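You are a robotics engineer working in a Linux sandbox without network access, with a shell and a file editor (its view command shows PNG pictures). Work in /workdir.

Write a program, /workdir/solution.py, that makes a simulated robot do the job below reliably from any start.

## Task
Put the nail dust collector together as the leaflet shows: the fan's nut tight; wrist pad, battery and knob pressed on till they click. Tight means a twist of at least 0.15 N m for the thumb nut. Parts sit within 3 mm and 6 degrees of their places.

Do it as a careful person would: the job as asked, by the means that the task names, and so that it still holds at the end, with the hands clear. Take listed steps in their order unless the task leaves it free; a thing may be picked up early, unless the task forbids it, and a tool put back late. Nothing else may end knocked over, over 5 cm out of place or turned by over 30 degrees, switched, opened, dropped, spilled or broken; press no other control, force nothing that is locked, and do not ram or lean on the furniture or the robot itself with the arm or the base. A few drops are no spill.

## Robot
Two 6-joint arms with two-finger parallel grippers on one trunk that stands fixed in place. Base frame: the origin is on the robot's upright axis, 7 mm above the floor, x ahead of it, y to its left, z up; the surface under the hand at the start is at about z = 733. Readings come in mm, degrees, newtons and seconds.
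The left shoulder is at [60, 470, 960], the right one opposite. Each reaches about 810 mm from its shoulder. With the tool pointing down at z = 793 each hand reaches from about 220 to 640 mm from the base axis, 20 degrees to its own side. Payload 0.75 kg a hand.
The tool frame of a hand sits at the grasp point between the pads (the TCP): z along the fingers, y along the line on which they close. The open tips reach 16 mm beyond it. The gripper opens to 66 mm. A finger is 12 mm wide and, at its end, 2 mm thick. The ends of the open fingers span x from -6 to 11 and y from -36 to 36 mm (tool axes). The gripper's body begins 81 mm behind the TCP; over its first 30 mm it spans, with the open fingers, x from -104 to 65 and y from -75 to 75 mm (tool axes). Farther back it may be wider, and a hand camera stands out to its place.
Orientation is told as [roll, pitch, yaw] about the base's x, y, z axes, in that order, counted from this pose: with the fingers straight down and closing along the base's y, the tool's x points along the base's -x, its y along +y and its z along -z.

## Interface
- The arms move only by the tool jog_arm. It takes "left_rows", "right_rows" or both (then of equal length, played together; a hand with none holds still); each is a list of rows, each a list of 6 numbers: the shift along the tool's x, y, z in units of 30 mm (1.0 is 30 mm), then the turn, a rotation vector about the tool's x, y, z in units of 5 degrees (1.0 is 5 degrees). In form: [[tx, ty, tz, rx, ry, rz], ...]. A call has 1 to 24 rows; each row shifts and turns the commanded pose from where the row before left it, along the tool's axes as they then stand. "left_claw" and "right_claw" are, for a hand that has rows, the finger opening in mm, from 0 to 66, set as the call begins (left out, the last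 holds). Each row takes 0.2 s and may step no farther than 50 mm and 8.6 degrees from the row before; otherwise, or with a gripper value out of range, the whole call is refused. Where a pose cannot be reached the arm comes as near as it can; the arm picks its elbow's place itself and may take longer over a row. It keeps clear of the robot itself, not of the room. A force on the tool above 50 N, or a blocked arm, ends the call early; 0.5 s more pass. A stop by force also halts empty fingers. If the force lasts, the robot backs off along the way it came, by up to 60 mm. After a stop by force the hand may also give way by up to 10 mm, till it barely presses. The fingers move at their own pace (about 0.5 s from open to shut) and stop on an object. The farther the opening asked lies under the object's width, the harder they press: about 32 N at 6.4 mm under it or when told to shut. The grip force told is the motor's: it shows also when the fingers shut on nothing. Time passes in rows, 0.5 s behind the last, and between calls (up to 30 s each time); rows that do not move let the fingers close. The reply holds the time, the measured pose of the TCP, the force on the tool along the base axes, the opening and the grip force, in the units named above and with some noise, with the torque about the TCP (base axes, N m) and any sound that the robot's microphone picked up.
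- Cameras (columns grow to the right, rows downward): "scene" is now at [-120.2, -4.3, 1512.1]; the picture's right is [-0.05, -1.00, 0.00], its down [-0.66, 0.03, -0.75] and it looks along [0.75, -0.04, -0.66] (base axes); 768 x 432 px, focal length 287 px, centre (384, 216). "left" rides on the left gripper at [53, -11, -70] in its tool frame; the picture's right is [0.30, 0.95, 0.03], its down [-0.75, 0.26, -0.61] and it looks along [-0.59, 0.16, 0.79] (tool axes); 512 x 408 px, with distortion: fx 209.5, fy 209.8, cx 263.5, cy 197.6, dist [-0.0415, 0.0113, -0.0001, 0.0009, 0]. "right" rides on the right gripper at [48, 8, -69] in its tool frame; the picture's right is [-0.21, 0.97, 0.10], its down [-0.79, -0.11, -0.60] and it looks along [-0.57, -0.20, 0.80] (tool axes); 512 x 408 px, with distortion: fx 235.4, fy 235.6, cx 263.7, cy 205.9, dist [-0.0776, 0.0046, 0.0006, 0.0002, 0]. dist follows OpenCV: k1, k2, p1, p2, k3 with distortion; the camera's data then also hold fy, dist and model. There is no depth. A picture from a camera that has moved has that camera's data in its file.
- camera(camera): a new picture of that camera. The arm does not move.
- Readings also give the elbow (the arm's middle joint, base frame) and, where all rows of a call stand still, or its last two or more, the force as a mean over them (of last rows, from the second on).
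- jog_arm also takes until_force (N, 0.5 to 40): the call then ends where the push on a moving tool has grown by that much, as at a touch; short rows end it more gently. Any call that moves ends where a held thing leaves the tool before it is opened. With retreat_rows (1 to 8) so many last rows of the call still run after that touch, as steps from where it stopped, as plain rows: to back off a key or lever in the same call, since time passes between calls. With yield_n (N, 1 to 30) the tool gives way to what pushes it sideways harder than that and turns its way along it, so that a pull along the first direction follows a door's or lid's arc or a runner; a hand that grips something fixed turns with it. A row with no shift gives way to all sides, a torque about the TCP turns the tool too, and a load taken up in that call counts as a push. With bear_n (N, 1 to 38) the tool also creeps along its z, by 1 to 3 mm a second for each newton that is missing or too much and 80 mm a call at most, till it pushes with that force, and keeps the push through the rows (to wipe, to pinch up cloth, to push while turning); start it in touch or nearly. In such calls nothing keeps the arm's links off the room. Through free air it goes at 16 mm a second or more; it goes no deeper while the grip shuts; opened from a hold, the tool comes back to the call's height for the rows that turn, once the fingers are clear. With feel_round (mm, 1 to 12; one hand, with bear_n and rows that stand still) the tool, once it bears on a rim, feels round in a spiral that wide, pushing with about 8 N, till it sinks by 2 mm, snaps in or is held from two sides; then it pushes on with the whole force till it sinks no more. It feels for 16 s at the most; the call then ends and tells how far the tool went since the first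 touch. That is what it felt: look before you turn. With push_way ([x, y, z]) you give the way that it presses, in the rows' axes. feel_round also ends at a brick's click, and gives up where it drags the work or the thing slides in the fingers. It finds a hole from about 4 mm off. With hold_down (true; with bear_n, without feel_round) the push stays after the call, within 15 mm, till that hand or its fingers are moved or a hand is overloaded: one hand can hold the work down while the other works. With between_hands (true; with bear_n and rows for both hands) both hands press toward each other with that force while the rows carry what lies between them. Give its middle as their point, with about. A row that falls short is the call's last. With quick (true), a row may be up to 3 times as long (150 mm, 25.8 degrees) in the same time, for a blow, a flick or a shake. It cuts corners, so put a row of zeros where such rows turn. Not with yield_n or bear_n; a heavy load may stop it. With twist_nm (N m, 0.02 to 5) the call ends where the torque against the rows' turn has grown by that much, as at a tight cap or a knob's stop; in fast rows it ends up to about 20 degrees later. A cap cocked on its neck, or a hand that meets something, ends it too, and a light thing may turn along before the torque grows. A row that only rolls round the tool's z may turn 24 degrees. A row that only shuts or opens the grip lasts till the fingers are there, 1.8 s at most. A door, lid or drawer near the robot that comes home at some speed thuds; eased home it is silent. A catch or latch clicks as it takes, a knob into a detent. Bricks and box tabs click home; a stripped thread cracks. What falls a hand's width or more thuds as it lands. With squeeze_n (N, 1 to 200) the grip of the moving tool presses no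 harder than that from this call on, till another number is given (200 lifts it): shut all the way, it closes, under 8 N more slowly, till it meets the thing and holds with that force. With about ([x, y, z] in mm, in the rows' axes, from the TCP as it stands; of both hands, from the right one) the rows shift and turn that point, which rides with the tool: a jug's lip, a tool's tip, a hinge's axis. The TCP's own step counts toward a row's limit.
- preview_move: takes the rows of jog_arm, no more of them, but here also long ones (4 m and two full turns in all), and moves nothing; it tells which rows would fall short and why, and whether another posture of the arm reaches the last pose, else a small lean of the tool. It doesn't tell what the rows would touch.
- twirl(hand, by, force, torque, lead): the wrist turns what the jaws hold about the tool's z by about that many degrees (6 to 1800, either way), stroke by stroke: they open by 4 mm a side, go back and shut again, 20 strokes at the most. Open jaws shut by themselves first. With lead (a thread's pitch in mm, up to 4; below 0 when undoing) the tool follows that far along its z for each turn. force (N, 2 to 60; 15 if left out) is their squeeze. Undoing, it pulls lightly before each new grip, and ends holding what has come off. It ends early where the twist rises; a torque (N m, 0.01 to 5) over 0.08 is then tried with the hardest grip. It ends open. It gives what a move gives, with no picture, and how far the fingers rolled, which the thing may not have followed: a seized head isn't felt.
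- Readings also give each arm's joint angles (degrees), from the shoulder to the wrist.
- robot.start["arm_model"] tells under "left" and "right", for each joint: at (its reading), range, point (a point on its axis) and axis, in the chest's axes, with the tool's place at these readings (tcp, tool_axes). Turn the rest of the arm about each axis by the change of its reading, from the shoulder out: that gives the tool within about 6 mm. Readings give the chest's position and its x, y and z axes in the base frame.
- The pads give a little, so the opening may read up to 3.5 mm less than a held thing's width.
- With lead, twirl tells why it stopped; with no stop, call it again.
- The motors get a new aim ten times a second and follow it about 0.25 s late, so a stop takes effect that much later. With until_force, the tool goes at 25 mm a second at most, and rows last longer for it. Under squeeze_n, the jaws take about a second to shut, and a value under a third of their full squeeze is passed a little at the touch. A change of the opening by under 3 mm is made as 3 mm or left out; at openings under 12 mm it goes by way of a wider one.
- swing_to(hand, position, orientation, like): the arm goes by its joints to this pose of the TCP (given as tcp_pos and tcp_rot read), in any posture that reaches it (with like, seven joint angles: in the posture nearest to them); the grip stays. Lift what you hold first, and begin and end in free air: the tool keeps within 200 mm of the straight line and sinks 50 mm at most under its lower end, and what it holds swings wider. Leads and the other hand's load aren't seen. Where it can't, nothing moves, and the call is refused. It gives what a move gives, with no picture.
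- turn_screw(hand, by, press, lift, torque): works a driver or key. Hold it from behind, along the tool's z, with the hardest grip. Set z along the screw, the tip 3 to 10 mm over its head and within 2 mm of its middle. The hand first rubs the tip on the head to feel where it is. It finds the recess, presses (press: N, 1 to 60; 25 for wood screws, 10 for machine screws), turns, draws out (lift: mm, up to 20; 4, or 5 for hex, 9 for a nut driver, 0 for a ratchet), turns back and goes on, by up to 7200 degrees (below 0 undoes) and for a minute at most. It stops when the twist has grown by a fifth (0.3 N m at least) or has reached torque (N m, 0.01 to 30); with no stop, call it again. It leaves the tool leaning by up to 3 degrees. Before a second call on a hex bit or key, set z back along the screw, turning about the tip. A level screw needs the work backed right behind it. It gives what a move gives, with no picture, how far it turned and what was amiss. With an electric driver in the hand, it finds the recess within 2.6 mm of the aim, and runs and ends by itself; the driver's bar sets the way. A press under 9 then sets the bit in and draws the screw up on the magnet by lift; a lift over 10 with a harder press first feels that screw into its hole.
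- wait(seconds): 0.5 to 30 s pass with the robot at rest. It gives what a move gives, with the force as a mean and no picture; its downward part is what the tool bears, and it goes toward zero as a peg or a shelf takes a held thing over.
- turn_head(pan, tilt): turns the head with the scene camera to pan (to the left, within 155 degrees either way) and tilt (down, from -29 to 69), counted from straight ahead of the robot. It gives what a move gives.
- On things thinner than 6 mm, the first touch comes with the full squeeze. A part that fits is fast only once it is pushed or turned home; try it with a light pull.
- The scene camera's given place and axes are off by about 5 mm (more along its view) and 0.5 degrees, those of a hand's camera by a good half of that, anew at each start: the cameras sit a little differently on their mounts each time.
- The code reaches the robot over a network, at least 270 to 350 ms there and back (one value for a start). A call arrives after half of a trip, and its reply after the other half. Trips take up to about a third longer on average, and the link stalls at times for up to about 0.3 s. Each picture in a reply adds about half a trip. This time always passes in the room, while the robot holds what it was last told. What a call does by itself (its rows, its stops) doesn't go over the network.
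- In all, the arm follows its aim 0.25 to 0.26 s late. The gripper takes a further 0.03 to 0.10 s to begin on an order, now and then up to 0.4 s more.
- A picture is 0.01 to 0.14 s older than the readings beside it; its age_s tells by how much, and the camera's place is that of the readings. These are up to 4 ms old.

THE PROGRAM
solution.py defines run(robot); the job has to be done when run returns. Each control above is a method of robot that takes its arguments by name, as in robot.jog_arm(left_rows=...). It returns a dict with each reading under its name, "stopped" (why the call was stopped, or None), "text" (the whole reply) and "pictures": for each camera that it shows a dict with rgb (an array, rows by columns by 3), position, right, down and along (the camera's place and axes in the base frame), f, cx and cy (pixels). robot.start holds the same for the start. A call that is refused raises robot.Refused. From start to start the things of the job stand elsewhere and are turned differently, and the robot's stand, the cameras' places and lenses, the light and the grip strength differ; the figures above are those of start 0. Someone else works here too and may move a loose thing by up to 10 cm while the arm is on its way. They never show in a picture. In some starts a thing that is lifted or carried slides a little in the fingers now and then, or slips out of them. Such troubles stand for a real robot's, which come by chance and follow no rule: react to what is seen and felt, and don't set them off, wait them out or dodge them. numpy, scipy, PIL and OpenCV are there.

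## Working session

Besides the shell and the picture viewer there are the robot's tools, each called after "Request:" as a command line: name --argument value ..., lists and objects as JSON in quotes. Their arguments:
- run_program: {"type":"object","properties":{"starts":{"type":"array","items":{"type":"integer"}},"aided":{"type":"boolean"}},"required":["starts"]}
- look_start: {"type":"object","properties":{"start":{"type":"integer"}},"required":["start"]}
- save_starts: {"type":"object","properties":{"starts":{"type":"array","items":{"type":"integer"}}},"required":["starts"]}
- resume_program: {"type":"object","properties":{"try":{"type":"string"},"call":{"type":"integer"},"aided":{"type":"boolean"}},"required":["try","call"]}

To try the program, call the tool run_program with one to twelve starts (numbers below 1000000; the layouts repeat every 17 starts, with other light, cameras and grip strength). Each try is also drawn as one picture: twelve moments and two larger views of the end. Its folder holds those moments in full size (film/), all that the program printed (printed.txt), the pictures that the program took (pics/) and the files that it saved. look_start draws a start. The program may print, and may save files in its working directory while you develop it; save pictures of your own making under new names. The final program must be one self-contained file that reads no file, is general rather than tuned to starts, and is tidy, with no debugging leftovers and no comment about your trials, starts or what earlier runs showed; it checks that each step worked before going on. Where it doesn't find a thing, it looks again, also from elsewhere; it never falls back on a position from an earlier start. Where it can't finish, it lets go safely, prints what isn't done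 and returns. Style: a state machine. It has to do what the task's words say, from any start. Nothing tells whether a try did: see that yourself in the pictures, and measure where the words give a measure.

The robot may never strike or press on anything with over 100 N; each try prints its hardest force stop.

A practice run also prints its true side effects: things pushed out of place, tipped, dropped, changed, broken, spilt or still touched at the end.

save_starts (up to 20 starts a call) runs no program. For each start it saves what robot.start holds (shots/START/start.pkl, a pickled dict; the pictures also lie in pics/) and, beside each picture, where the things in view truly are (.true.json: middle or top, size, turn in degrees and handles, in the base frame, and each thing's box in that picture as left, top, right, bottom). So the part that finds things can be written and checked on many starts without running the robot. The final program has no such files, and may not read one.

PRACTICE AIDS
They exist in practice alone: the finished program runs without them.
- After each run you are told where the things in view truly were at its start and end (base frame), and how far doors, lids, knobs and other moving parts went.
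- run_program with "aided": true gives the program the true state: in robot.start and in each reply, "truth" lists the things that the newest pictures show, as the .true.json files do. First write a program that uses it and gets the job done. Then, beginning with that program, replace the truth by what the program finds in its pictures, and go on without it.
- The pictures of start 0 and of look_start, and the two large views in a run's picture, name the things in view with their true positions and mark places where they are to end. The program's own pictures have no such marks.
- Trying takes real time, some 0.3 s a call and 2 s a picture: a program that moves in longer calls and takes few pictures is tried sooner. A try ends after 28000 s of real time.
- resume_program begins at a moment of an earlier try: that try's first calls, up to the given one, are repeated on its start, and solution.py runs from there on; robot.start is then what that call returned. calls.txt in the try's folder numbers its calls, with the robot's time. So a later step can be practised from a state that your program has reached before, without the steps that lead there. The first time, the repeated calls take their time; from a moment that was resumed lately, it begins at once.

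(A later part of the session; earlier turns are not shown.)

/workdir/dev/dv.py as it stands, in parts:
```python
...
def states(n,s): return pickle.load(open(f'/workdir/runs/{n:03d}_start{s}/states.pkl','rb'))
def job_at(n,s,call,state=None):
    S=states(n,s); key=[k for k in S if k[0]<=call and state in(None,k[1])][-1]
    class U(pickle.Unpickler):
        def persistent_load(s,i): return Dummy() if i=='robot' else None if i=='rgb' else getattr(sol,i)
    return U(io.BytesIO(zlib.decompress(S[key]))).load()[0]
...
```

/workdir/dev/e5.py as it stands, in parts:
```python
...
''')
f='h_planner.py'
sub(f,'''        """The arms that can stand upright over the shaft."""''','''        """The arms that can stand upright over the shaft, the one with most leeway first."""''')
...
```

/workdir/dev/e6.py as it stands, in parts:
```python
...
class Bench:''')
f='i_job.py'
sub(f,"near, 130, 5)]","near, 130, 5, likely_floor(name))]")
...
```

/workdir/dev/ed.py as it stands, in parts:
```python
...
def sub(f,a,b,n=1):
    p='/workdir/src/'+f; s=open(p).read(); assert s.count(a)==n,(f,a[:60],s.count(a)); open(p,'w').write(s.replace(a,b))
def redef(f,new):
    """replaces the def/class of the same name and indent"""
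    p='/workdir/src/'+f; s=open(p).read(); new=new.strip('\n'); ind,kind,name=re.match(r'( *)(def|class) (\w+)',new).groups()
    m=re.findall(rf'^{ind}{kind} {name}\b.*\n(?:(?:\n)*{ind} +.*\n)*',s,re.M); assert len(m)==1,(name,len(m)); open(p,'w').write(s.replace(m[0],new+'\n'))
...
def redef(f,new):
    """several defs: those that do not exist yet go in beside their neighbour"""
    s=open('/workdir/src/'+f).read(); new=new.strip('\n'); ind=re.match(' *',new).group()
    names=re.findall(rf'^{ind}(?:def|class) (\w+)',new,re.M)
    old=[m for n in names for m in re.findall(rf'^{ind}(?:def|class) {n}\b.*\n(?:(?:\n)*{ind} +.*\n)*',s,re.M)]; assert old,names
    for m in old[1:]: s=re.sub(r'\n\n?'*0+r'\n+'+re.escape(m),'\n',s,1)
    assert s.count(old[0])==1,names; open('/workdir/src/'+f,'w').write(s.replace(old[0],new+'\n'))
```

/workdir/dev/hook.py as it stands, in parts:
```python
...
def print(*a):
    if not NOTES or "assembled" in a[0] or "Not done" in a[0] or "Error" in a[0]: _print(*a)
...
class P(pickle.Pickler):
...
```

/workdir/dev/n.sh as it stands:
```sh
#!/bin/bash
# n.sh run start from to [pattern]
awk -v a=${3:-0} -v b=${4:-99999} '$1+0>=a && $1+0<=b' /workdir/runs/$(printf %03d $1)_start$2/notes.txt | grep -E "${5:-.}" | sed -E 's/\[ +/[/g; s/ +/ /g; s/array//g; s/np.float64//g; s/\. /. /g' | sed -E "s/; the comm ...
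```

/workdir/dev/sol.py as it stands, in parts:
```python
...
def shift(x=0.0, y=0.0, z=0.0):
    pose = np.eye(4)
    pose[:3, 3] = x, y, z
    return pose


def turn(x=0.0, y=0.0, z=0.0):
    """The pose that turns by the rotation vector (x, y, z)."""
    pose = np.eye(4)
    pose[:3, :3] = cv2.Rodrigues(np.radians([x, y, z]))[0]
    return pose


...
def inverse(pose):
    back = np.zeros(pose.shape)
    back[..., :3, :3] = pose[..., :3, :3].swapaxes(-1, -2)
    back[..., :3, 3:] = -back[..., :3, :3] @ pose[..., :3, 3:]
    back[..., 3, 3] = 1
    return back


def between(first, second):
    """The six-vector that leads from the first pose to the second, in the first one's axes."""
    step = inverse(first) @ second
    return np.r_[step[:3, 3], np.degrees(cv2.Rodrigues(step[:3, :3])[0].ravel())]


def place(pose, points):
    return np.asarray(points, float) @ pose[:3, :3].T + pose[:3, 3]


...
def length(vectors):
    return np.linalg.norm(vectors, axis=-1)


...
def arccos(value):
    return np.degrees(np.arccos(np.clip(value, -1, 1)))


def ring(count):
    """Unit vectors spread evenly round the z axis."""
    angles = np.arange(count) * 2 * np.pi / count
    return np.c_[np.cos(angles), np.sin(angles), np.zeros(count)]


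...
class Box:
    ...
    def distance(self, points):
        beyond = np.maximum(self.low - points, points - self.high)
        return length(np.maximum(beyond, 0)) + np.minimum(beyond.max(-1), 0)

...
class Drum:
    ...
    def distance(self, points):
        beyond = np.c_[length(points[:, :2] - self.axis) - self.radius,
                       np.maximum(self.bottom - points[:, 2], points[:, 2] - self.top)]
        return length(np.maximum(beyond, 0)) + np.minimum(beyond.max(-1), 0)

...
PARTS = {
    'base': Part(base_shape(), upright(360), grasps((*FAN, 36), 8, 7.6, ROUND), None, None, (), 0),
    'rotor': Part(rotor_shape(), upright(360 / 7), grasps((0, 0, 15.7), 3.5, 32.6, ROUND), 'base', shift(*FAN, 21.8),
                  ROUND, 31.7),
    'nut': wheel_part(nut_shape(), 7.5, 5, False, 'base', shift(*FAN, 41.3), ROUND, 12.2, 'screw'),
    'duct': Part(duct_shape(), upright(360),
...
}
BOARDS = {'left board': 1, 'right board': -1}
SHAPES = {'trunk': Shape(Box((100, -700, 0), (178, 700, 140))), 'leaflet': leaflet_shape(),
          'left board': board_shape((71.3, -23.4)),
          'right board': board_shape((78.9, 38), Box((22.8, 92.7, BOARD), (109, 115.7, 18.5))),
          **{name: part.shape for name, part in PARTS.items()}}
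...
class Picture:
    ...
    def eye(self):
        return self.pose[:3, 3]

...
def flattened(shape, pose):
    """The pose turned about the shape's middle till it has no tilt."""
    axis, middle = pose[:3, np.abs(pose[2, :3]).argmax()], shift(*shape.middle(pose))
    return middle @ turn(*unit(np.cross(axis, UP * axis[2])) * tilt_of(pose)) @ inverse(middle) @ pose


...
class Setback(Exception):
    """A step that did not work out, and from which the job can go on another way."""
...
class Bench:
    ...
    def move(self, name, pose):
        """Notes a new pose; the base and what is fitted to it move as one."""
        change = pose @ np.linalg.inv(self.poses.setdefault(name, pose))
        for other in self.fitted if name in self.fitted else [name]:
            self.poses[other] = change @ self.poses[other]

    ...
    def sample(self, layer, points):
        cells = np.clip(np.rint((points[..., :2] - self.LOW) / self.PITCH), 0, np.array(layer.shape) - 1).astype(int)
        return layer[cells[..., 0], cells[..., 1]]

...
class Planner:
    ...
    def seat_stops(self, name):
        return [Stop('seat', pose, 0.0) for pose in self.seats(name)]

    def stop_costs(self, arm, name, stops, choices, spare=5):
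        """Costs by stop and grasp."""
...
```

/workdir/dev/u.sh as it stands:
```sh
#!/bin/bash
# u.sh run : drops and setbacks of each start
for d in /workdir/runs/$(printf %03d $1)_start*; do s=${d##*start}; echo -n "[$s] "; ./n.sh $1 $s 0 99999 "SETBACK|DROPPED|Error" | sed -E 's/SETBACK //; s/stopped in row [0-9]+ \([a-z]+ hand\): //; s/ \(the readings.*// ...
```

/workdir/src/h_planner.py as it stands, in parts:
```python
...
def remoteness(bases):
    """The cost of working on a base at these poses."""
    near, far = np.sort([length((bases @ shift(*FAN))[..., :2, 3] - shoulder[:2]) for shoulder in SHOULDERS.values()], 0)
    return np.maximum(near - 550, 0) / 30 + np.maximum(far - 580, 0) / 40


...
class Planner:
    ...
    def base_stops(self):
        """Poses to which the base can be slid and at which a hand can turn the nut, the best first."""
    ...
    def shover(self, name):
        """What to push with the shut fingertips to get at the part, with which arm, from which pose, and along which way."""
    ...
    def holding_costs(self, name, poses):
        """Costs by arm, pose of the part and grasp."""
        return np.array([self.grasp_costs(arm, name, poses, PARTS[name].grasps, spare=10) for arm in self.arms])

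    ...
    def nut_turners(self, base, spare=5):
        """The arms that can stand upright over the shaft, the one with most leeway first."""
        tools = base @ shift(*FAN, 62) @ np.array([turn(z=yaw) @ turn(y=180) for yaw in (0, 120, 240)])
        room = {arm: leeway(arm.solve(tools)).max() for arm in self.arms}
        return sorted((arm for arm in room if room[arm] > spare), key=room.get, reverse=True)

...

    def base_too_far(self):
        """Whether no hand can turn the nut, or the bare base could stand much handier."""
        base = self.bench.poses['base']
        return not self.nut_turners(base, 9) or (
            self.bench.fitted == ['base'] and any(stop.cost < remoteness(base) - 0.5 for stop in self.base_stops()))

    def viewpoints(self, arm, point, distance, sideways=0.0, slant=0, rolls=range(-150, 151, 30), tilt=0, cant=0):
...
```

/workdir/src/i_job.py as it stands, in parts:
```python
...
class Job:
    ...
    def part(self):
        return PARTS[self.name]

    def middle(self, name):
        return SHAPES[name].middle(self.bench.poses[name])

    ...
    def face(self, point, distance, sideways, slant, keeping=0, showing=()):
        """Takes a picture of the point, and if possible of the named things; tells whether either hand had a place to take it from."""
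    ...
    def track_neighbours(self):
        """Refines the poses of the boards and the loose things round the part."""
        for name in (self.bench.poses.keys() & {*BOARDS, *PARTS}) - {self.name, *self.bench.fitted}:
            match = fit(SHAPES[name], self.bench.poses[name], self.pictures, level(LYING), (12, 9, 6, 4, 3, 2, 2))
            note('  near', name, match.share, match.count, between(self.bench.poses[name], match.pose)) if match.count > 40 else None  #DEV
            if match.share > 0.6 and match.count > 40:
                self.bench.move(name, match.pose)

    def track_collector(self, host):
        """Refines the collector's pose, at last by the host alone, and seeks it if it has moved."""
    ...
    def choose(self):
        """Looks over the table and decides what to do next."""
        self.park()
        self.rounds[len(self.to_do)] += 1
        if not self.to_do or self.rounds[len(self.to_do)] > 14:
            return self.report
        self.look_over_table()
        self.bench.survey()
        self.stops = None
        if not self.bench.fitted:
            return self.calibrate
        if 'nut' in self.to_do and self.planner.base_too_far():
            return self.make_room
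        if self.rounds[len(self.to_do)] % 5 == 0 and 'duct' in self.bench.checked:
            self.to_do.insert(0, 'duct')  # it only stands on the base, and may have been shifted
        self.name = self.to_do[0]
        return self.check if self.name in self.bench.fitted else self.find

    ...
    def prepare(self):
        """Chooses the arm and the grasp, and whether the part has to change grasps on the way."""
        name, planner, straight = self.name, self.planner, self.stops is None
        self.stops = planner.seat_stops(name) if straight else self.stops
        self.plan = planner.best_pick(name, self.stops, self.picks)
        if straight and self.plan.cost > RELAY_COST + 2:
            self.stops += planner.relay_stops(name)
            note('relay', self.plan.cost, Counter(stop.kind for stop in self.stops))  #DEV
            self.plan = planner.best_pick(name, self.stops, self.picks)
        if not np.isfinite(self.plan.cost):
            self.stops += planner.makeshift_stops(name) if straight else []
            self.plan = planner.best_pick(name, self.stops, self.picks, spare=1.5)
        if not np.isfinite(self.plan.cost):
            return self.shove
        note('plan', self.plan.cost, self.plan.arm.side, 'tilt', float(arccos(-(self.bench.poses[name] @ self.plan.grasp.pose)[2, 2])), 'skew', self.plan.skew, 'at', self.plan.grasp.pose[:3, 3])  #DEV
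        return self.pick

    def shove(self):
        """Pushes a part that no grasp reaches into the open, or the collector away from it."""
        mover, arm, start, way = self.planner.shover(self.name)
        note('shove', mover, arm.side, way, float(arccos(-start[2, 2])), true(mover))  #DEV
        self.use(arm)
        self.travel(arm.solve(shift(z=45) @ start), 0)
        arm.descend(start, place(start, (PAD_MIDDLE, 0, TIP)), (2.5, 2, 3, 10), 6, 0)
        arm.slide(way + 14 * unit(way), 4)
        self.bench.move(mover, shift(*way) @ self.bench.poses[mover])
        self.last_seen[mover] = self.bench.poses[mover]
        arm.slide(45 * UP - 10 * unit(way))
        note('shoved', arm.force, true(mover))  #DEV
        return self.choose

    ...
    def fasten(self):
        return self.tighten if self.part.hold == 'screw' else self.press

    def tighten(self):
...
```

```bash
cd /workdir/dev; grep -hE "base goal|dragged" ../runs/045_start117/notes.txt | cut -c1-130; grep -h "base goal" ../runs/04[0-5]_start*/notes.txt | awk '{$1="";print}' | cut -c12-70 | sort | awk 'NR%2==0' | head -30; cat > q6.py <<'E'
from dv import *
sol.note=sol.keep=lambda *a:None
J=job_at(46,117,77,'prepare'); b=J.bench; P=J.planner
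for k in ('left board','right board','clutter','leaflet','knob','wall'): b.poses.pop(k)
bat=b.poses['battery']
def cost(n):
    ch=PARTS[n].grasps; ch=ch[::3] if n=='knob' else ch; st=P.seat_stops(n)[:2]
    return min((P.stop_costs(a,n,st,ch).min(0)+[g.cost for g in ch]).min() for a in J.arms)
for y in (-100,0):
  for x in (280,310,340,370,480,520):
    row=[]
    for yaw in range(0,360,30):
        b.move('base',shift(x,y)@turn(z=yaw)); row.append('/'.join('%2.0f'%min(cost(n),99) for n in ('pad','battery','knob')))
    print(y,x,' '.join(row).replace('99','--'))
E
python q6.py
```

```text
36 base goal [ 349.5  -52.1   -0.    -0.1    0.  -174.1] 2.2194803 []
53 dragged [ 457.3 -108.1    0.2   -0.3    0.4 -177.3] [ 349.5  -52.1   -0.    -0.1    0.  -174.1] [ 4.8  5.8 -3.4] {'name': 'dust
[ 331.3 -101.9 0. 0. 0. -74.6] 2.4403636 []
[ 349.5 -52.1 -0. -0.1 0. -174.1] 2.2194803 []
[ 350. -98.5 -0. -0.1 0. -165.2] 3.671 []
[ 360. -100. 0. -0. 0. -66.1] 2.5977774 []
[ 369.7 28.9 0. -0. -0. -178.8] 13.212175 ['nut']
[343.8 -98.9 0. -0. 0. -59. ] 2.6623473 []
[349.9 -31.1 0. -0. 0. -72.4] 5.32684 ['nut']
[350. -21. 0. -0.1 0. -72.1] 5.4496737 ['nut']
[350.8 -17.5 0. 0. -0. 175.9] 5.3609934 ['nut']
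[355.2 9.7 0. 0. 0.1 99.3] 1.6334323 []
[359.3 -62.5 0. -0. 0.1 -0.2] 1.3209139 []
[361. -27.1 0. 0. -0. 175.5] 5.536853 ['nut']
[372.7 -60.6 0. 0.1 0. -66.8] 8.382143 ['nut']
[382.3 -40.6 0. 0. 0. -67.3] 8.175089 []
[382.3 -40.6 0. 0. 0. -67.4] 8.177459 []
-100 280  1/ 1/ 1  1/ 1/ 1  1/ 1/ 1  1/ 1/ 1  1/ 2/ 1  1/--/ 4  1/ 1/--  1/ 1/--  1/ 1/ 3  1/ 0/ 1  3/ 0/ 1  1/ 1/ 1
-100 310  1/ 1/ 1  1/ 1/ 1  1/ 1/ 1  1/ 1/ 1  1/ 1/ 1  1/ 1/ 1  2/ 1/ 4  1/ 1/--  1/ 1/ 1  1/ 0/ 1  1/ 0/ 1  1/ 1/ 1
-100 340  1/ 1/ 1  1/ 1/ 1  1/ 1/ 1  1/ 1/ 1  1/ 1/ 1  2/ 1/ 1  2/ 0/ 1  2/ 1/ 1  1/ 0/ 1  1/ 0/ 1  1/ 1/ 1  1/ 1/ 1
-100 370  1/ 1/ 1  1/ 1/ 2  1/ 1/ 1  1/ 1/ 1  2/ 1/ 1  2/ 0/ 1  2/ 0/ 1  2/ 0/ 1  2/ 0/ 1  1/ 0/ 1  1/ 1/ 1  1/ 1/ 1
-100 480  1/ 2/ 2  2/ 2/--  2/ 2/ 5  2/ 1/ 4  6/ 1/ 2  5/ 1/ 1  2/ 1/ 1  2/ 1/ 1  2/ 1/ 1  2/ 1/ 1  2/ 2/ 1  1/ 3/ 1
-100 520  2/--/ 4  2/ 4/--  2/ 2/--  2/ 2/ 8 --/ 1/ 2  6/ 1/ 2  3/ 1/ 1  2/ 1/ 1  2/ 1/ 1  2/ 1/ 1  2/ 3/ 1  2/ 3/ 2
0 280  1/ 1/ 1  1/ 1/ 1  1/ 1/ 1  2/ 1/ 1  2/ 2/ 1  2/--/ 4  1/ 1/--  1/ 1/--  1/ 1/ 3  1/ 1/ 1  3/ 1/ 1  1/ 1/ 1
0 310  1/ 1/ 1  1/ 1/ 2  1/ 1/ 1  2/ 1/ 1  2/ 1/ 1  2/ 1/ 1  1/ 1/ 4  1/ 1/--  1/ 1/ 1  1/ 1/ 1  1/ 1/ 1  1/ 1/ 1
0 340  1/ 1/ 1  1/ 1/ 2  2/ 1/ 1  2/ 1/ 1  2/ 1/ 1  2/ 1/ 1  2/ 1/ 1  1/ 1/ 1  1/ 1/ 1  1/ 1/ 1  2/ 1/ 1  1/ 1/ 1
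0 370  1/ 1/ 2  1/ 1/ 2  2/ 1/ 1  2/ 1/ 1  2/ 1/ 1  2/ 1/ 1  2/ 1/ 1  2/ 1/ 1  1/ 1/ 1  1/ 1/ 1  2/ 1/ 1  1/ 2/ 1
0 480  2/ 4/ 8  2/ 3/--  2/ 1/ 3  3/ 1/ 2  3/ 1/ 1  3/ 1/ 1  2/ 1/ 1  2/ 1/ 1  2/ 1/ 1  2/ 1/ 1  2/ 3/ 1  2/--/ 3
0 520  2/--/--  2/ 3/--  2/ 3/--  5/ 1/ 2  5/ 1/ 2  4/ 1/ 2  3/ 1/ 2  4/ 1/ 2  3/ 1/ 1  2/ 2/ 1  2/--/ 2  2/--/ 3
```

```bash
cd /workdir/dev; cat > p.py <<'E'
from ed import *
redef('h_planner.py','''
    def seat_access(self, name):
        """The share of the grasps with which the part can be seated; none if it is the nut and no hand could turn it."""
        costs = [self.stop_costs(arm, name, self.seat_stops(name)[:2], PARTS[name].grasps) for arm in self.arms]
        return np.isfinite(costs).mean() * (name != 'nut' or bool(self.nut_turners(self.bench.poses['base'], 7)))

    def slides_freely(self, name, way):
        start, cloud = self.bench.poses[name], SHAPES[name].cloud()
        others = self.bench.others(*self.bench.fitted if name == 'base' else [name])
        gaps = np.array([[other.distance(place(inverse(at) @ shift(*way * share) @ start, cloud)).min() for other, at in others]
                         for share in np.linspace(0, 1, 7)])
        return (gaps > np.minimum(gaps[0], 2) - 2).all() and self.bench.sample(self.bench.beyond, start[:3, 3] + way) < 85

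    def shifts(self, name):
        """Pairs of the part or the base and a way along which it could slide so that the part can be fitted, the best first."""
        def worth(mover, way):
            start = bench.poses[mover]
            bench.move(mover, shift(*way) @ start)
            pose, flat = bench.poses[name], flattened(shape, bench.poses[name])
            fallen = shift(z=place(pose, shape.cloud())[:, 2].min() - place(flat, shape.cloud())[:, 2].min()) @ flat
            access = self.seat_access(name) * (name in bench.fitted or np.isfinite(self.holding_costs(name, [fallen])).mean())
            trouble = (100 + length(way) + 50 * remoteness(bench.poses['base'])) * (2 if mover == 'base' else 1)
            bench.move(mover, start)
            return access / trouble

        bench, shape, ways = self.bench, SHAPES[name], np.vstack([ring(24) * distance for distance in (25, 50, 80, 120)])
        options = [(worth(mover, way), mover, way) for mover in (name, 'base') for way in ways if self.slides_freely(mover, way)
                   and (mover == 'base' or name not in bench.fitted)]
        return [option[1:] for option in sorted(options, key=lambda option: -option[0]) if option[0] > 0]
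''')
redef('h_planner.py','''
    def base_too_far(self):
        """Whether no hand could turn the nut, or the base could stand much handier."""
        base = self.bench.poses['base']
        return not self.nut_turners(base, 9) or any(stop.cost < remoteness(base) - 0.5 for stop in self.base_stops())
''')
sub('i_job.py',"        if 'nut' in self.to_do and self.planner.base_too_far():","        if self.bench.fitted == ['base'] and self.setbacks['base'] < 4 and self.planner.base_too_far():")
sub('i_job.py',"""        self.stops = planner.seat_stops(name) if straight else self.stops
""","""        if straight and self.setbacks[name] % 2 == 0 and not planner.seat_access(name):
            return self.shove
        self.stops = planner.seat_stops(name) if straight else self.stops
""")
sub('i_job.py',"""        mover, arm, start, way = self.planner.shover(self.name)
""","""        if self.name != self.to_do[0] or not self.face(self.middle('base'), 170, 50, 20, showing=['base']):
            raise Setback('no hand reaches it')
        self.track_collector('base')
        self.track_neighbours()
        mover, arm, start, way = self.planner.shover(self.name)
""")
sub('i_job.py','''"""Pushes a part that no grasp reaches into the open, or the collector away from it."""''','''"""Pushes the part into the open, or the collector to where the hands get at the part and its seat."""''')
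sub('i_job.py',"""        return self.tighten if self.part.hold == 'screw' else self.press
""","""        if self.part.hold != 'screw':
            return self.press
        return self.tighten if self.planner.nut_turners(self.bench.poses['base']) else self.shove
""")
E
python p.py; python build.py; cat > q7.py <<'E'
from dv import *
import time,sys
sol.note=sol.keep=lambda *a:None
rng=np.random.default_rng(1); n=bad=solved=0
for s in range(107,119):
    if s==115: continue
    S=states(44,s)
    for name in ('nut','pad','battery','knob'):
        k=[k for k in S if k[1]=='prepare' and job_at(44,s,k[0],'prepare').name==name and job_at(44,s,k[0],'prepare').stops is None][0]
        J=job_at(44,s,k[0],'prepare'); b=J.bench; P=J.planner; B=b.poses['base']; c=0
        for t in range(200):
            way=ring(36)[rng.integers(36)]*rng.uniform(30,100)
            if not P.slides_freely('base',way): continue
            b.move('base',shift(*way)@B@turn(z=rng.uniform(-25,25))); n+=1; c+=1
            if not P.seat_access(name):
                bad+=1; t0=time.time()
                try: m,a,T,w=P.shover(name); solved+=1; r=(m,a.side,w,round(float(arccos(-T[2,2]))))
                except Setback: r=('NONE',len(P.shifts(name)))
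                print(s,name,between(np.eye(4),b.poses['base'])[[0,1,5]],r,round(time.time()-t0),flush=True)
            b.move('base',B)
            if c>=8: break
print(n,bad,solved)
E
timeout 570 python q7.py
```

```text
108 nut [465.94 -76.72 -97.25] ('base', 'right', array([-50.,   0.,   0.]), 18) 8
108 nut [ 523.95  -93.94 -103.66] ('NONE', 8) 13
108 nut [495.41 -82.69 -76.84] ('base', 'left', array([-56.57, -56.57,   0.  ]), 35) 7
112 nut [541.33 -41.78  65.79] ('base', 'right', array([-115.91,   31.06,    0.  ]), 35) 6
112 nut [559.35 -62.78  74.7 ] ('NONE', 6) 9
112 nut [547.04 -36.99  87.45] ('base', 'left', array([-25. , -43.3,   0. ]), 35) 5
112 knob [540.09 -75.59  57.87] ('NONE', 3) 7
113 nut [ 402.45  -35.96 -160.47] ('base', 'left', array([-35.36, -35.36,   0.  ]), 35) 7
113 nut [ 473.03  -48.64 -149.06] ('base', 'left', array([-103.92,  -60.  ,    0.  ]), 35) 7
113 nut [485.96 -60.65 177.79] ('base', 'right', array([-120.,    0.,    0.]), 35) 7
113 nut [ 414.03  -36.89 -170.5 ] ('base', 'left', array([-69.28, -40.  ,   0.  ]), 35) 7
114 nut [435.67 -34.9  -41.73] ('base', 'left', array([-48.3 , -12.94,   0.  ]), 35) 9
114 battery [465.44 -47.84 -42.66] ('base', 'right', array([-115.91,   31.06,    0.  ]), 35) 4
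114 battery [469.46 -67.53 -49.18] ('base', 'right', array([-115.91,   31.06,    0.  ]), 35) 4
114 battery [435.48 -47.92 -22.85] ('base', 'right', array([-115.91,   31.06,    0.  ]), 35) 5
116 nut [ 462.19  -99.7  -108.4 ] ('base', 'right', array([-77.27,  20.71,   0.  ]), 18) 7
116 nut [482.23 -42.23 -69.83] ('base', 'left', array([-103.92,  -60.  ,    0.  ]), 35) 9
116 nut [463.39 -74.62 -79.13] ('base', 'right', array([-80.,   0.,   0.]), 18) 8
116 nut [434.2  -59.72 -92.06] ('base', 'right', array([-115.91,  -31.06,    0.  ]), 35) 8
118 nut [ 484.48 -110.22 -168.06] ('base', 'right', array([-115.91,   31.06,    0.  ]), 18) 7
118 nut [484.55 -81.84 172.75] ('base', 'right', array([-115.91,   31.06,    0.  ]), 18) 7
118 nut [ 464.21  -50.96 -161.24] ('base', 'right', array([-80.,   0.,   0.]), 35) 8
118 nut [475.43 -69.35 162.66] ('base', 'right', array([-80.,   0.,   0.]), 35) 7
352 23 20
```

```bash
cd /workdir/dev; cat > p.py <<'E'
from ed import *
sub('i_job.py',"if self.name != self.to_do[0] or not self.face(","if self.name == 'base' or not self.face(")
E
python p.py; python build.py hook.py && python -c "import sol; print('ok')"; python -m pyflakes sol.py 2>&1 | head
```

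```text
ok
python3.13: No module named pyflakes
```

Request:
run_program --starts '[119,120,121,122,123,124,125,126,127,128,129,130]' --aided true

```text
start 119: the program ran to its end; ended at 1459 s after 584 calls; force stops 0; side effects: none; picture: runs/047_start119/film.png
truly, at the start (base frame, mm): dust collector base middle [526.0, 29.0, 759.0], turned -168.0 degrees; black fan rotor middle [584.0, 183.0, 748.0], turned -47.0 degrees; white fan duct middle [508.0, 364.0, 777.0], turned 47.0 degrees; teal carbon filter middle [477.0, -335.0, 746.0], turned 8.0 degrees; yellow pleated filter middle [435.0, -205.0, 746.0], turned 104.0 degrees; metal grille middle [615.0, -144.0, 746.0], turned 116.0 degrees; thumb nut middle [403.0, 164.0, 739.0], turned -66.0 degrees; pink wrist pad middle [627.0, -289.0, 756.0], turned -76.0 degrees; blue battery pack middle [389.0, 451.0, 750.0], turned -170.0 degrees; black speed knob middle [690.0, -240.0, 741.0], turned -60.0 degrees; duct board middle [499.0, 330.0, 740.0], turned -103.0 degrees
truly, at the end (base frame, mm): dust collector base middle [333.0, 36.0, 759.0], turned -148.0 degrees; white fan duct middle [365.0, 56.0, 788.0], turned -148.0 degrees; yellow pleated filter middle [371.0, 45.0, 815.0], turned 32.0 degrees; metal grille middle [371.0, 46.0, 830.0], turned -148.0 degrees; pink wrist pad middle [336.0, 104.0, 832.0], turned -148.0 degrees; blue battery pack middle [296.0, -27.0, 784.0], turned -148.0 degrees; black speed knob middle [260.0, 31.0, 782.0], turned -174.0 degrees; duct board middle [499.0, 330.0, 740.0], turned -103.0 degrees; filter board middle [513.0, -248.0, 742.0], turned -77.0 degrees
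The collector is assembled.

start 120: the program ran to its end; ended at 1823 s after 721 calls; force stops 0; side effects: none; picture: runs/047_start120/film.png
truly, at the start (base frame, mm): dust collector base middle [479.0, -39.0, 763.0], turned -87.0 degrees; black fan rotor middle [563.0, 155.0, 751.0], turned 128.0 degrees; white fan duct middle [584.0, 413.0, 779.0], turned 15.0 degrees; teal carbon filter middle [333.0, -243.0, 749.0], turned 163.0 degrees; yellow pleated filter middle [402.0, -399.0, 749.0], turned -147.0 degrees; metal grille middle [538.0, -219.0, 749.0], turned 148.0 degrees; thumb nut middle [300.0, 8.0, 742.0], turned -158.0 degrees; pink wrist pad middle [641.0, -392.0, 757.0], turned -96.0 degrees; blue battery pack middle [378.0, 266.0, 753.0], turned 81.0 degrees; black speed knob middle [679.0, -263.0, 745.0], turned 56.0 degrees; filter board middle [490.0, -317.0, 745.0], turned -83.0 degrees; duct board middle [458.0, 260.0, 743.0], turned -91.0 degrees
truly, at the end (base frame, mm): dust collector base middle [363.0, -20.0, 763.0], turned -68.0 degrees; white fan duct middle [349.0, 16.0, 792.0], turned -68.0 degrees; yellow pleated filter middle [359.0, 21.0, 821.0], turned 112.0 degrees; metal grille middle [361.0, 20.0, 836.0], turned -66.0 degrees; pink wrist pad middle [296.0, -5.0, 835.0], turned -68.0 degrees; blue battery pack middle [419.0, -67.0, 788.0], turned 111.0 degrees; black speed knob middle [355.0, -93.0, 785.0], turned 148.0 degrees; filter board middle [490.0, -317.0, 745.0], turned -83.0 degrees; duct board middle [458.0, 260.0, 743.0], turned -91.0 degrees
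The collector is assembled.

start 121: the program ran to its end; ended at 1460 s after 596 calls; force stops 0; side effects: none; picture: runs/047_start121/film.png
truly, at the start (base frame, mm): dust collector base middle [494.0, -124.0, 763.0], turned -80.0 degrees; black fan rotor middle [542.0, 151.0, 751.0], turned -104.0 degrees; white fan duct middle [560.0, 300.0, 780.0], turned 168.0 degrees; teal carbon filter middle [328.0, -319.0, 749.0], turned 180.0 degrees; yellow pleated filter middle [549.0, -323.0, 749.0], turned -150.0 degrees; metal grille middle [425.0, -482.0, 749.0], turned 6.0 degrees; thumb nut middle [420.0, 68.0, 748.0], turned 48.0 degrees; pink wrist pad middle [569.0, -471.0, 759.0], turned 90.0 degrees; blue battery pack middle [417.0, 277.0, 753.0], turned -174.0 degrees; black speed knob middle [679.0, -365.0, 744.0], turned 106.0 degrees; duct board middle [473.0, 203.0, 743.0], turned -86.0 degrees
truly, at the end (base frame, mm): dust collector base middle [364.0, -112.0, 763.0], turned -55.0 degrees; white fan duct middle [342.0, -81.0, 792.0], turned -55.0 degrees; yellow pleated filter middle [352.0, -75.0, 819.0], turned -55.0 degrees; metal grille middle [352.0, -74.0, 835.0], turned 125.0 degrees; pink wrist pad middle [295.0, -113.0, 836.0], turned 125.0 degrees; blue battery pack middle [430.0, -147.0, 788.0], turned -57.0 degrees; black speed knob middle [373.0, -187.0, 785.0], turned -173.0 degrees; filter board middle [468.0, -404.0, 745.0], turned -90.0 degrees; duct board middle [473.0, 203.0, 743.0], turned -86.0 degrees
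The collector is assembled.

start 122: the program ran to its end; ended at 1416 s after 595 calls; force stops 0; side effects: none; picture: runs/047_start122/film.png
truly, at the start (base frame, mm): dust collector base middle [443.0, -115.0, 770.0], turned 3.0 degrees; black fan rotor middle [472.0, 108.0, 759.0], turned 43.0 degrees; white fan duct middle [520.0, 298.0, 787.0], turned -117.0 degrees; teal carbon filter middle [411.0, -445.0, 757.0], turned 9.0 degrees; yellow pleated filter middle [517.0, -273.0, 757.0], turned 98.0 degrees; metal grille middle [407.0, -315.0, 757.0], turned -174.0 degrees; thumb nut middle [318.0, 83.0, 756.0], turned -83.0 degrees; pink wrist pad middle [569.0, -411.0, 767.0], turned 100.0 degrees; blue battery pack middle [351.0, 178.0, 761.0], turned -177.0 degrees; black speed knob middle [512.0, -436.0, 758.0], turned 179.0 degrees; duct board middle [392.0, 202.0, 751.0], turned -86.0 degrees; filter board middle [462.0, -363.0, 753.0], turned -81.0 degrees; leaflet middle [715.0, -21.0, 877.0], turned -84.0 degrees
truly, at the end (base frame, mm): dust collector base middle [348.0, -70.0, 770.0], turned -7.0 degrees; white fan duct middle [311.0, -66.0, 799.0], turned -7.0 degrees; yellow pleated filter middle [312.0, -55.0, 825.0], turned 173.0 degrees; metal grille middle [312.0, -55.0, 840.0], turned 173.0 degrees; pink wrist pad middle [304.0, -120.0, 841.0], turned 173.0 degrees; blue battery pack middle [414.0, -43.0, 795.0], turned -6.0 degrees; black speed knob middle [407.0, -110.0, 792.0], turned -82.0 degrees; filter board middle [463.0, -363.0, 753.0], turned -81.0 degrees; duct board middle [392.0, 202.0, 751.0], turned -86.0 degrees
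The collector is assembled.

start 123: the program ran to its end; ended at 2552 s after 838 calls; force stops 0; side effects: none; picture: runs/047_start123/film.png
truly, at the start (base frame, mm): dust collector base middle [421.0, 32.0, 766.0], turned 107.0 degrees; black fan rotor middle [640.0, -331.0, 755.0], turned -90.0 degrees; white fan duct middle [485.0, 457.0, 784.0], turned -76.0 degrees; teal carbon filter middle [389.0, -204.0, 752.0], turned -109.0 degrees; yellow pleated filter middle [437.0, 261.0, 753.0], turned 101.0 degrees; metal grille middle [627.0, -80.0, 751.0], turned 86.0 degrees; thumb nut middle [363.0, 153.0, 746.0], turned -176.0 degrees; pink wrist pad middle [711.0, -265.0, 758.0], turned -12.0 degrees; blue battery pack middle [490.0, -273.0, 757.0], turned -31.0 degrees; black speed knob middle [633.0, 258.0, 754.0], turned 179.0 degrees; filter board middle [484.0, 336.0, 749.0], turned -72.0 degrees
truly, at the end (base frame, mm): dust collector base middle [383.0, -9.0, 766.0], turned 96.0 degrees; white fan duct middle [388.0, -55.0, 799.0], turned 95.0 degrees; yellow pleated filter middle [376.0, -57.0, 826.0], turned -85.0 degrees; metal grille middle [377.0, -59.0, 841.0], turned 95.0 degrees; pink wrist pad middle [266.0, 340.0, 756.0], turned -59.0 degrees; blue battery pack middle [490.0, -273.0, 757.0], turned -31.0 degrees; black speed knob middle [633.0, 258.0, 754.0], turned 179.0 degrees; filter board middle [484.0, 336.0, 749.0], turned -72.0 degrees; duct board middle [558.0, -257.0, 747.0], turned -89.0 degrees
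Not done: pad, battery, knob, grille

start 124: the program ran to its end; ended at 1375 s after 569 calls; force stops 0; side effects: none; picture: runs/047_start124/film.png
truly, at the start (base frame, mm): dust collector base middle [350.0, -159.0, 763.0], turned 15.0 degrees; black fan rotor middle [562.0, 35.0, 752.0], turned 172.0 degrees; white fan duct middle [618.0, 172.0, 780.0], turned -30.0 degrees; teal carbon filter middle [354.0, -504.0, 751.0], turned 89.0 degrees; yellow pleated filter middle [312.0, -349.0, 751.0], turned 150.0 degrees; metal grille middle [533.0, -366.0, 751.0], turned -40.0 degrees; thumb nut middle [345.0, 93.0, 749.0], turned -116.0 degrees; pink wrist pad middle [521.0, -521.0, 760.0], turned -95.0 degrees; blue battery pack middle [388.0, 291.0, 754.0], turned 73.0 degrees; black speed knob middle [606.0, -573.0, 746.0], turned -180.0 degrees; duct board middle [463.0, 176.0, 744.0], turned -98.0 degrees; filter board middle [428.0, -450.0, 746.0], turned -95.0 degrees
truly, at the end (base frame, mm): dust collector base middle [342.0, -169.0, 763.0], turned 15.0 degrees; white fan duct middle [306.0, -179.0, 792.0], turned 15.0 degrees; yellow pleated filter middle [303.0, -168.0, 818.0], turned -165.0 degrees; metal grille middle [303.0, -169.0, 833.0], turned 15.0 degrees; pink wrist pad middle [320.0, -232.0, 834.0], turned 15.0 degrees; blue battery pack middle [394.0, -119.0, 788.0], turned 14.0 degrees; black speed knob middle [412.0, -184.0, 785.0], turned -15.0 degrees; filter board middle [430.0, -450.0, 746.0], turned -95.0 degrees; duct board middle [462.0, 182.0, 745.0], turned -99.0 degrees
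The collector is assembled.

start 125: the program ran to its end; ended at 1424 s after 572 calls; force stops 0; side effects: none; picture: runs/047_start125/film.png
truly, at the start (base frame, mm): dust collector base middle [449.0, -117.0, 770.0], turned -86.0 degrees; black fan rotor middle [574.0, 60.0, 759.0], turned -68.0 degrees; white fan duct middle [599.0, 241.0, 787.0], turned -68.0 degrees; teal carbon filter middle [292.0, -309.0, 756.0], turned 78.0 degrees; yellow pleated filter middle [355.0, -436.0, 758.0], turned 85.0 degrees; metal grille middle [527.0, -355.0, 758.0], turned 2.0 degrees; thumb nut middle [287.0, -28.0, 751.0], turned 42.0 degrees; pink wrist pad middle [497.0, -489.0, 765.0], turned 79.0 degrees; blue battery pack middle [412.0, 303.0, 761.0], turned -26.0 degrees; black speed knob middle [623.0, -409.0, 753.0], turned -129.0 degrees; duct board middle [477.0, 174.0, 752.0], turned -91.0 degrees; filter board middle [436.0, -409.0, 753.0], turned -100.0 degrees
truly, at the end (base frame, mm): dust collector base middle [415.0, -51.0, 770.0], turned 148.0 degrees; white fan duct middle [447.0, -70.0, 798.0], turned 148.0 degrees; yellow pleated filter middle [441.0, -80.0, 824.0], turned 148.0 degrees; metal grille middle [441.0, -79.0, 839.0], turned -32.0 degrees; pink wrist pad middle [476.0, -24.0, 841.0], turned -32.0 degrees; blue battery pack middle [345.0, -47.0, 795.0], turned 148.0 degrees; black speed knob middle [379.0, 10.0, 792.0], turned -100.0 degrees; filter board middle [436.0, -409.0, 753.0], turned -100.0 degrees; duct board middle [477.0, 191.0, 752.0], turned -95.0 degrees
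The collector is assembled.

start 126: the program ran to its end; ended at 1293 s after 536 calls; force stops 0; side effects: none; picture: runs/047_start126/film.png
truly, at the start (base frame, mm): dust collector base middle [368.0, -100.0, 772.0], turned 108.0 degrees; black fan rotor middle [578.0, 143.0, 761.0], turned 144.0 degrees; white fan duct middle [488.0, 333.0, 789.0], turned 140.0 degrees; teal carbon filter middle [381.0, -331.0, 759.0], turned -166.0 degrees; yellow pleated filter middle [425.0, -468.0, 759.0], turned -77.0 degrees; metal grille middle [546.0, -219.0, 758.0], turned -69.0 degrees; thumb nut middle [378.0, 127.0, 758.0], turned 135.0 degrees; pink wrist pad middle [550.0, -299.0, 767.0], turned 161.0 degrees; blue battery pack middle [341.0, 181.0, 763.0], turned -32.0 degrees; black speed knob middle [667.0, -406.0, 754.0], turned -105.0 degrees; duct board middle [465.0, 215.0, 753.0], turned -89.0 degrees; filter board middle [485.0, -379.0, 755.0], turned -76.0 degrees
truly, at the end (base frame, mm): dust collector base middle [358.0, -98.0, 772.0], turned 96.0 degrees; white fan duct middle [362.0, -135.0, 800.0], turned 97.0 degrees; yellow pleated filter middle [351.0, -136.0, 826.0], turned -83.0 degrees; metal grille middle [351.0, -136.0, 841.0], turned -84.0 degrees; pink wrist pad middle [417.0, -129.0, 842.0], turned -83.0 degrees; blue battery pack middle [318.0, -40.0, 797.0], turned 97.0 degrees; black speed knob middle [385.0, -32.0, 794.0], turned -113.0 degrees; filter board middle [485.0, -379.0, 755.0], turned -76.0 degrees; duct board middle [466.0, 214.0, 753.0], turned -89.0 degrees
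The collector is assembled.

start 127: the program ran to its end; ended at 1535 s after 615 calls; force stops 0; side effects: none; picture: runs/047_start127/film.png
truly, at the start (base frame, mm): dust collector base middle [458.0, -79.0, 757.0], turned -163.0 degrees; black fan rotor middle [546.0, 130.0, 746.0], turned -13.0 degrees; white fan duct middle [641.0, 305.0, 773.0], turned -51.0 degrees; teal carbon filter middle [418.0, -465.0, 744.0], turned -166.0 degrees; yellow pleated filter middle [392.0, -347.0, 744.0], turned 111.0 degrees; metal grille middle [561.0, -332.0, 744.0], turned -5.0 degrees; thumb nut middle [337.0, 128.0, 737.0], turned -88.0 degrees; pink wrist pad middle [617.0, -205.0, 747.0], turned 14.0 degrees; blue battery pack middle [458.0, 320.0, 747.0], turned -155.0 degrees; black speed knob middle [695.0, -477.0, 740.0], turned 166.0 degrees; duct board middle [505.0, 177.0, 738.0], turned -91.0 degrees
truly, at the end (base frame, mm): dust collector base middle [452.0, -108.0, 757.0], turned -174.0 degrees; white fan duct middle [490.0, -105.0, 786.0], turned -174.0 degrees; yellow pleated filter middle [490.0, -116.0, 812.0], turned 6.0 degrees; metal grille middle [491.0, -115.0, 828.0], turned 6.0 degrees; pink wrist pad middle [484.0, -49.0, 829.0], turned 6.0 degrees; blue battery pack middle [391.0, -150.0, 783.0], turned 6.0 degrees; black speed knob middle [385.0, -81.0, 779.0], turned 159.0 degrees; filter board middle [489.0, -397.0, 740.0], turned -81.0 degrees
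The collector is assembled.

start 128: the program ran to its end; ended at 1459 s after 588 calls; force stops 0; side effects: none; picture: runs/047_start128/film.png
truly, at the start (base frame, mm): dust collector base middle [370.0, 97.0, 768.0], turned -119.0 degrees; black fan rotor middle [439.0, 290.0, 757.0], turned -79.0 degrees; white fan duct middle [501.0, 506.0, 784.0], turned 54.0 degrees; teal carbon filter middle [342.0, -139.0, 755.0], turned 87.0 degrees; yellow pleated filter middle [356.0, -309.0, 755.0], turned -39.0 degrees; metal grille middle [474.0, -150.0, 755.0], turned -177.0 degrees; thumb nut middle [463.0, -304.0, 753.0], turned 118.0 degrees; pink wrist pad middle [556.0, -283.0, 763.0], turned 70.0 degrees; blue battery pack middle [275.0, 398.0, 759.0], turned -30.0 degrees; black speed knob middle [262.0, 329.0, 756.0], turned 156.0 degrees; filter board middle [413.0, -205.0, 750.0], turned -86.0 degrees; duct board middle [375.0, 386.0, 748.0], turned -90.0 degrees; leaflet middle [690.0, 127.0, 874.0], turned -81.0 degrees
truly, at the end (base frame, mm): dust collector base middle [360.0, 116.0, 768.0], turned -131.0 degrees; white fan duct middle [386.0, 145.0, 798.0], turned -130.0 degrees; yellow pleated filter middle [394.0, 138.0, 827.0], turned -130.0 degrees; metal grille middle [394.0, 138.0, 843.0], turned -131.0 degrees; pink wrist pad middle [342.0, 183.0, 842.0], turned 50.0 degrees; blue battery pack middle [344.0, 43.0, 794.0], turned -131.0 degrees; black speed knob middle [291.0, 89.0, 791.0], turned -168.0 degrees; duct board middle [375.0, 388.0, 748.0], turned -90.0 degrees; filter board middle [413.0, -205.0, 750.0], turned -86.0 degrees
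The collector is assembled.

start 129: the program ran to its end; ended at 1578 s after 649 calls; force stops 0; side effects: none; picture: runs/047_start129/film.png
truly, at the start (base frame, mm): dust collector base middle [500.0, -65.0, 765.0], turned 86.0 degrees; black fan rotor middle [572.0, 149.0, 754.0], turned 71.0 degrees; white fan duct middle [561.0, 340.0, 783.0], turned 131.0 degrees; teal carbon filter middle [468.0, -423.0, 752.0], turned 8.0 degrees; yellow pleated filter middle [387.0, -298.0, 752.0], turned 102.0 degrees; metal grille middle [569.0, -249.0, 752.0], turned 10.0 degrees; thumb nut middle [475.0, 138.0, 751.0], turned -101.0 degrees; pink wrist pad middle [678.0, -404.0, 760.0], turned -68.0 degrees; blue battery pack middle [400.0, 267.0, 756.0], turned -83.0 degrees; black speed knob middle [594.0, -420.0, 753.0], turned -51.0 degrees; duct board middle [517.0, 215.0, 746.0], turned -88.0 degrees
truly, at the end (base frame, mm): dust collector base middle [358.0, -71.0, 765.0], turned 56.0 degrees; white fan duct middle [337.0, -103.0, 794.0], turned 56.0 degrees; yellow pleated filter middle [328.0, -97.0, 820.0], turned -124.0 degrees; metal grille middle [328.0, -96.0, 836.0], turned 56.0 degrees; pink wrist pad middle [384.0, -135.0, 837.0], turned 56.0 degrees; blue battery pack middle [366.0, 2.0, 790.0], turned 57.0 degrees; black speed knob middle [423.0, -36.0, 787.0], turned -10.0 degrees; filter board middle [522.0, -336.0, 748.0], turned -78.0 degrees; duct board middle [517.0, 215.0, 746.0], turned -88.0 degrees
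The collector is assembled.

start 130: the program ran to its end; ended at 1261 s after 519 calls; force stops 0; side effects: none; picture: runs/047_start130/film.png
truly, at the start (base frame, mm): dust collector base middle [438.0, -78.0, 765.0], turned -174.0 degrees; black fan rotor middle [592.0, 137.0, 754.0], turned -125.0 degrees; white fan duct middle [630.0, 324.0, 782.0], turned -26.0 degrees; teal carbon filter middle [468.0, -247.0, 752.0], turned -16.0 degrees; yellow pleated filter middle [425.0, -400.0, 752.0], turned 92.0 degrees; metal grille middle [658.0, -201.0, 749.0], turned 110.0 degrees; thumb nut middle [373.0, 52.0, 745.0], turned 108.0 degrees; pink wrist pad middle [560.0, -413.0, 760.0], turned -6.0 degrees; blue battery pack middle [406.0, 237.0, 756.0], turned -126.0 degrees; black speed knob middle [710.0, -404.0, 747.0], turned 18.0 degrees; duct board middle [513.0, 237.0, 746.0], turned -102.0 degrees
truly, at the end (base frame, mm): dust collector base middle [425.0, -73.0, 765.0], turned 176.0 degrees; white fan duct middle [462.0, -76.0, 793.0], turned 176.0 degrees; yellow pleated filter middle [461.0, -88.0, 820.0], turned 176.0 degrees; metal grille middle [462.0, -87.0, 835.0], turned 176.0 degrees; pink wrist pad middle [466.0, -20.0, 836.0], turned -4.0 degrees; blue battery pack middle [358.0, -103.0, 790.0], turned -4.0 degrees; black speed knob middle [363.0, -35.0, 787.0], turned 30.0 degrees; filter board middle [529.0, -370.0, 748.0], turned -97.0 degrees; duct board middle [513.0, 237.0, 746.0], turned -102.0 degrees
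The collector is assembled.
```

```bash
cd /workdir/dev; ./u.sh 47 | cut -c1-200; python fin.py 47 | cut -c1-220; cat fin.py
```

```text
[119]  | 244 it is not where it was | 411 it does not go in
[120]  | 316 the held thing left the tool x2 | 521 it is not on its seat
[121]  | 239 the collector is not where it was x4
[122]  | 66 it is not where it was | 136 it cannot be seated as it is held
[123]  | 77 it is not where it was | 482 it cannot be seated as it is held | 512 something is in the way | 524 it is not where it was x4 | 642 not found x2 | 782 it is not where it was | 803 it is not
[124]  | 222 the collector is not where it was | 239 it does not go in | 247 the collector is not where it was x2
[125] 
[126] 
[127] 
[128]  | 536 it is not where it was
[129]  | 422 it does not go in
[130] 
119 rot 1.7/-0.9 duc 0.6/-0.3 tea 1.7/0.0 yel 1.7/-0.6 gri 0.8/-1.0 nut 0.7/-0.5 pad 1.1/-0.0 bat 0.7/-0.5 kno 0.7/0.0
120 rot 0.3/0.2 duc 0.6/0.7 tea 0.8/2.0/t3 yel 1.2/2.4/t2!! gri 1.8/2.0/t2!! nut 0.3/0.5 pad 0.9/-0.0 bat 0.6/0.6 kno 0.7/0.0
121 rot 0.3/0.5 duc 1.1/0.6 tea 1.1/0.7 yel 1.9/-0.2 gri 1.1/0.1 nut 0.9/0.6 pad 1.2/0.1 bat 1.1/0.5 kno 0.6/0.1
122 rot 1.5/-0.1 duc 0.6/1.0 tea 1.0/0.7 yel 0.7/0.4 gri 0.7/0.4 nut 0.0/0.7 pad 0.8/0.4 bat 1.9/0.8/t2 kno 1.1/0.2
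123 rot 0.6/-0.7 duc 8.2/4.0/t4!! tea 9.1/3.4/t4!! yel 9.0/3.8/t4!! gri 11.1/3.5/t4!! nut 0.9/-0.2 pad 424.4/-83.3!! bat 360.5/-34.5!! kno 301.5/-35.1!!
124 rot 0.1/-0.1 duc 0.4/1.0 tea 1.1/0.7 yel 0.1/0.4 gri 1.1/0.4 nut 0.1/0.7 pad 0.6/0.4 bat 1.4/0.8 kno 0.9/0.2
125 rot 1.2/-0.8 duc 0.9/-0.5 tea 0.6/-0.7 yel 0.5/-0.8 gri 1.1/-0.7 nut 0.6/0.1 pad 0.4/0.3 bat 1.6/0.3 kno 0.6/-0.3
126 rot 1.2/0.1 duc 0.1/0.3 tea 1.2/-0.0 yel 0.2/-0.2 gri 0.2/-0.2 nut 0.2/-0.1 pad 0.2/-0.2 bat 1.5/1.1/t2 kno 0.7/0.5
127 rot 0.4/-0.4 duc 1.1/0.5 tea 1.9/-0.0 yel 1.1/-0.4 gri 0.4/0.4 nut 0.4/0.2 pad 1.0/0.4 bat 1.7/1.3/t2 kno 0.5/-0.3
128 rot 0.5/-0.3 duc 0.6/0.9 tea 1.7/0.1 yel 0.4/2.2/t3 gri 0.4/2.5/t3 nut 0.5/0.8 pad 0.4/0.5 bat 1.0/0.8 kno 0.7/0.3
129 rot 0.6/-0.5 duc 0.6/0.2 tea 1.1/-0.3 yel 1.1/-0.8 gri 0.6/-0.1 nut 1.0/-0.0 pad 1.0/-0.1 bat 0.5/0.0 kno 0.8/-0.5
130 rot 0.3/-0.4 duc 0.8/-0.5 tea 0.8/-0.0 yel 1.4/-0.4 gri 0.2/-0.6 nut 0.3/0.2 pad 0.8/-0.6 bat 0.9/0.3/t2 kno 0.3/-0.3
"""fin.py run: true end offsets of the parts from their seats"""
from dv import *
import sys
W={'rotor':(-38.5,11.5,32),'nut':(-38.5,11.5,47.7),'duct':(-38.5,0,55.6),'teal filter':(-38.5,11.5,67.3),'yellow filter':(-38.5,11.5,83),'grille':(-38.5,11.5,98.5),'pad':(-38.5,-57.4,99.5),'battery':(65.5,34.6,51.7),'knob':(65.6,-34.5,49.2)}
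for d in sorted(glob.glob(f'/workdir/runs/{int(sys.argv[1]):03d}_*')):
    s=d.split('start')[1]; L=load(int(sys.argv[1]),s); R={}
    for x in L:
        T=truths([x],0)
        if 'base' not in T: continue
        b=T['base']
        for n,t in T.items():
            if n!='base': R[n]=(spin(2,-b['yaw'])@(np.array(t['centre'])-[*b['centre'][:2],b['foot_top_z'][0]])/(b['size'][0]/208)-W[n],t['tilt'])
    print(s,' '.join(f"{n[:3]} {length(o[:2]):.1f}/{o[2]:.1f}"+(f'/t{t}' if t%90>1 else '')+('!!' if length(o)>2.6 else '') for n,(o,t) in R.items()))
```

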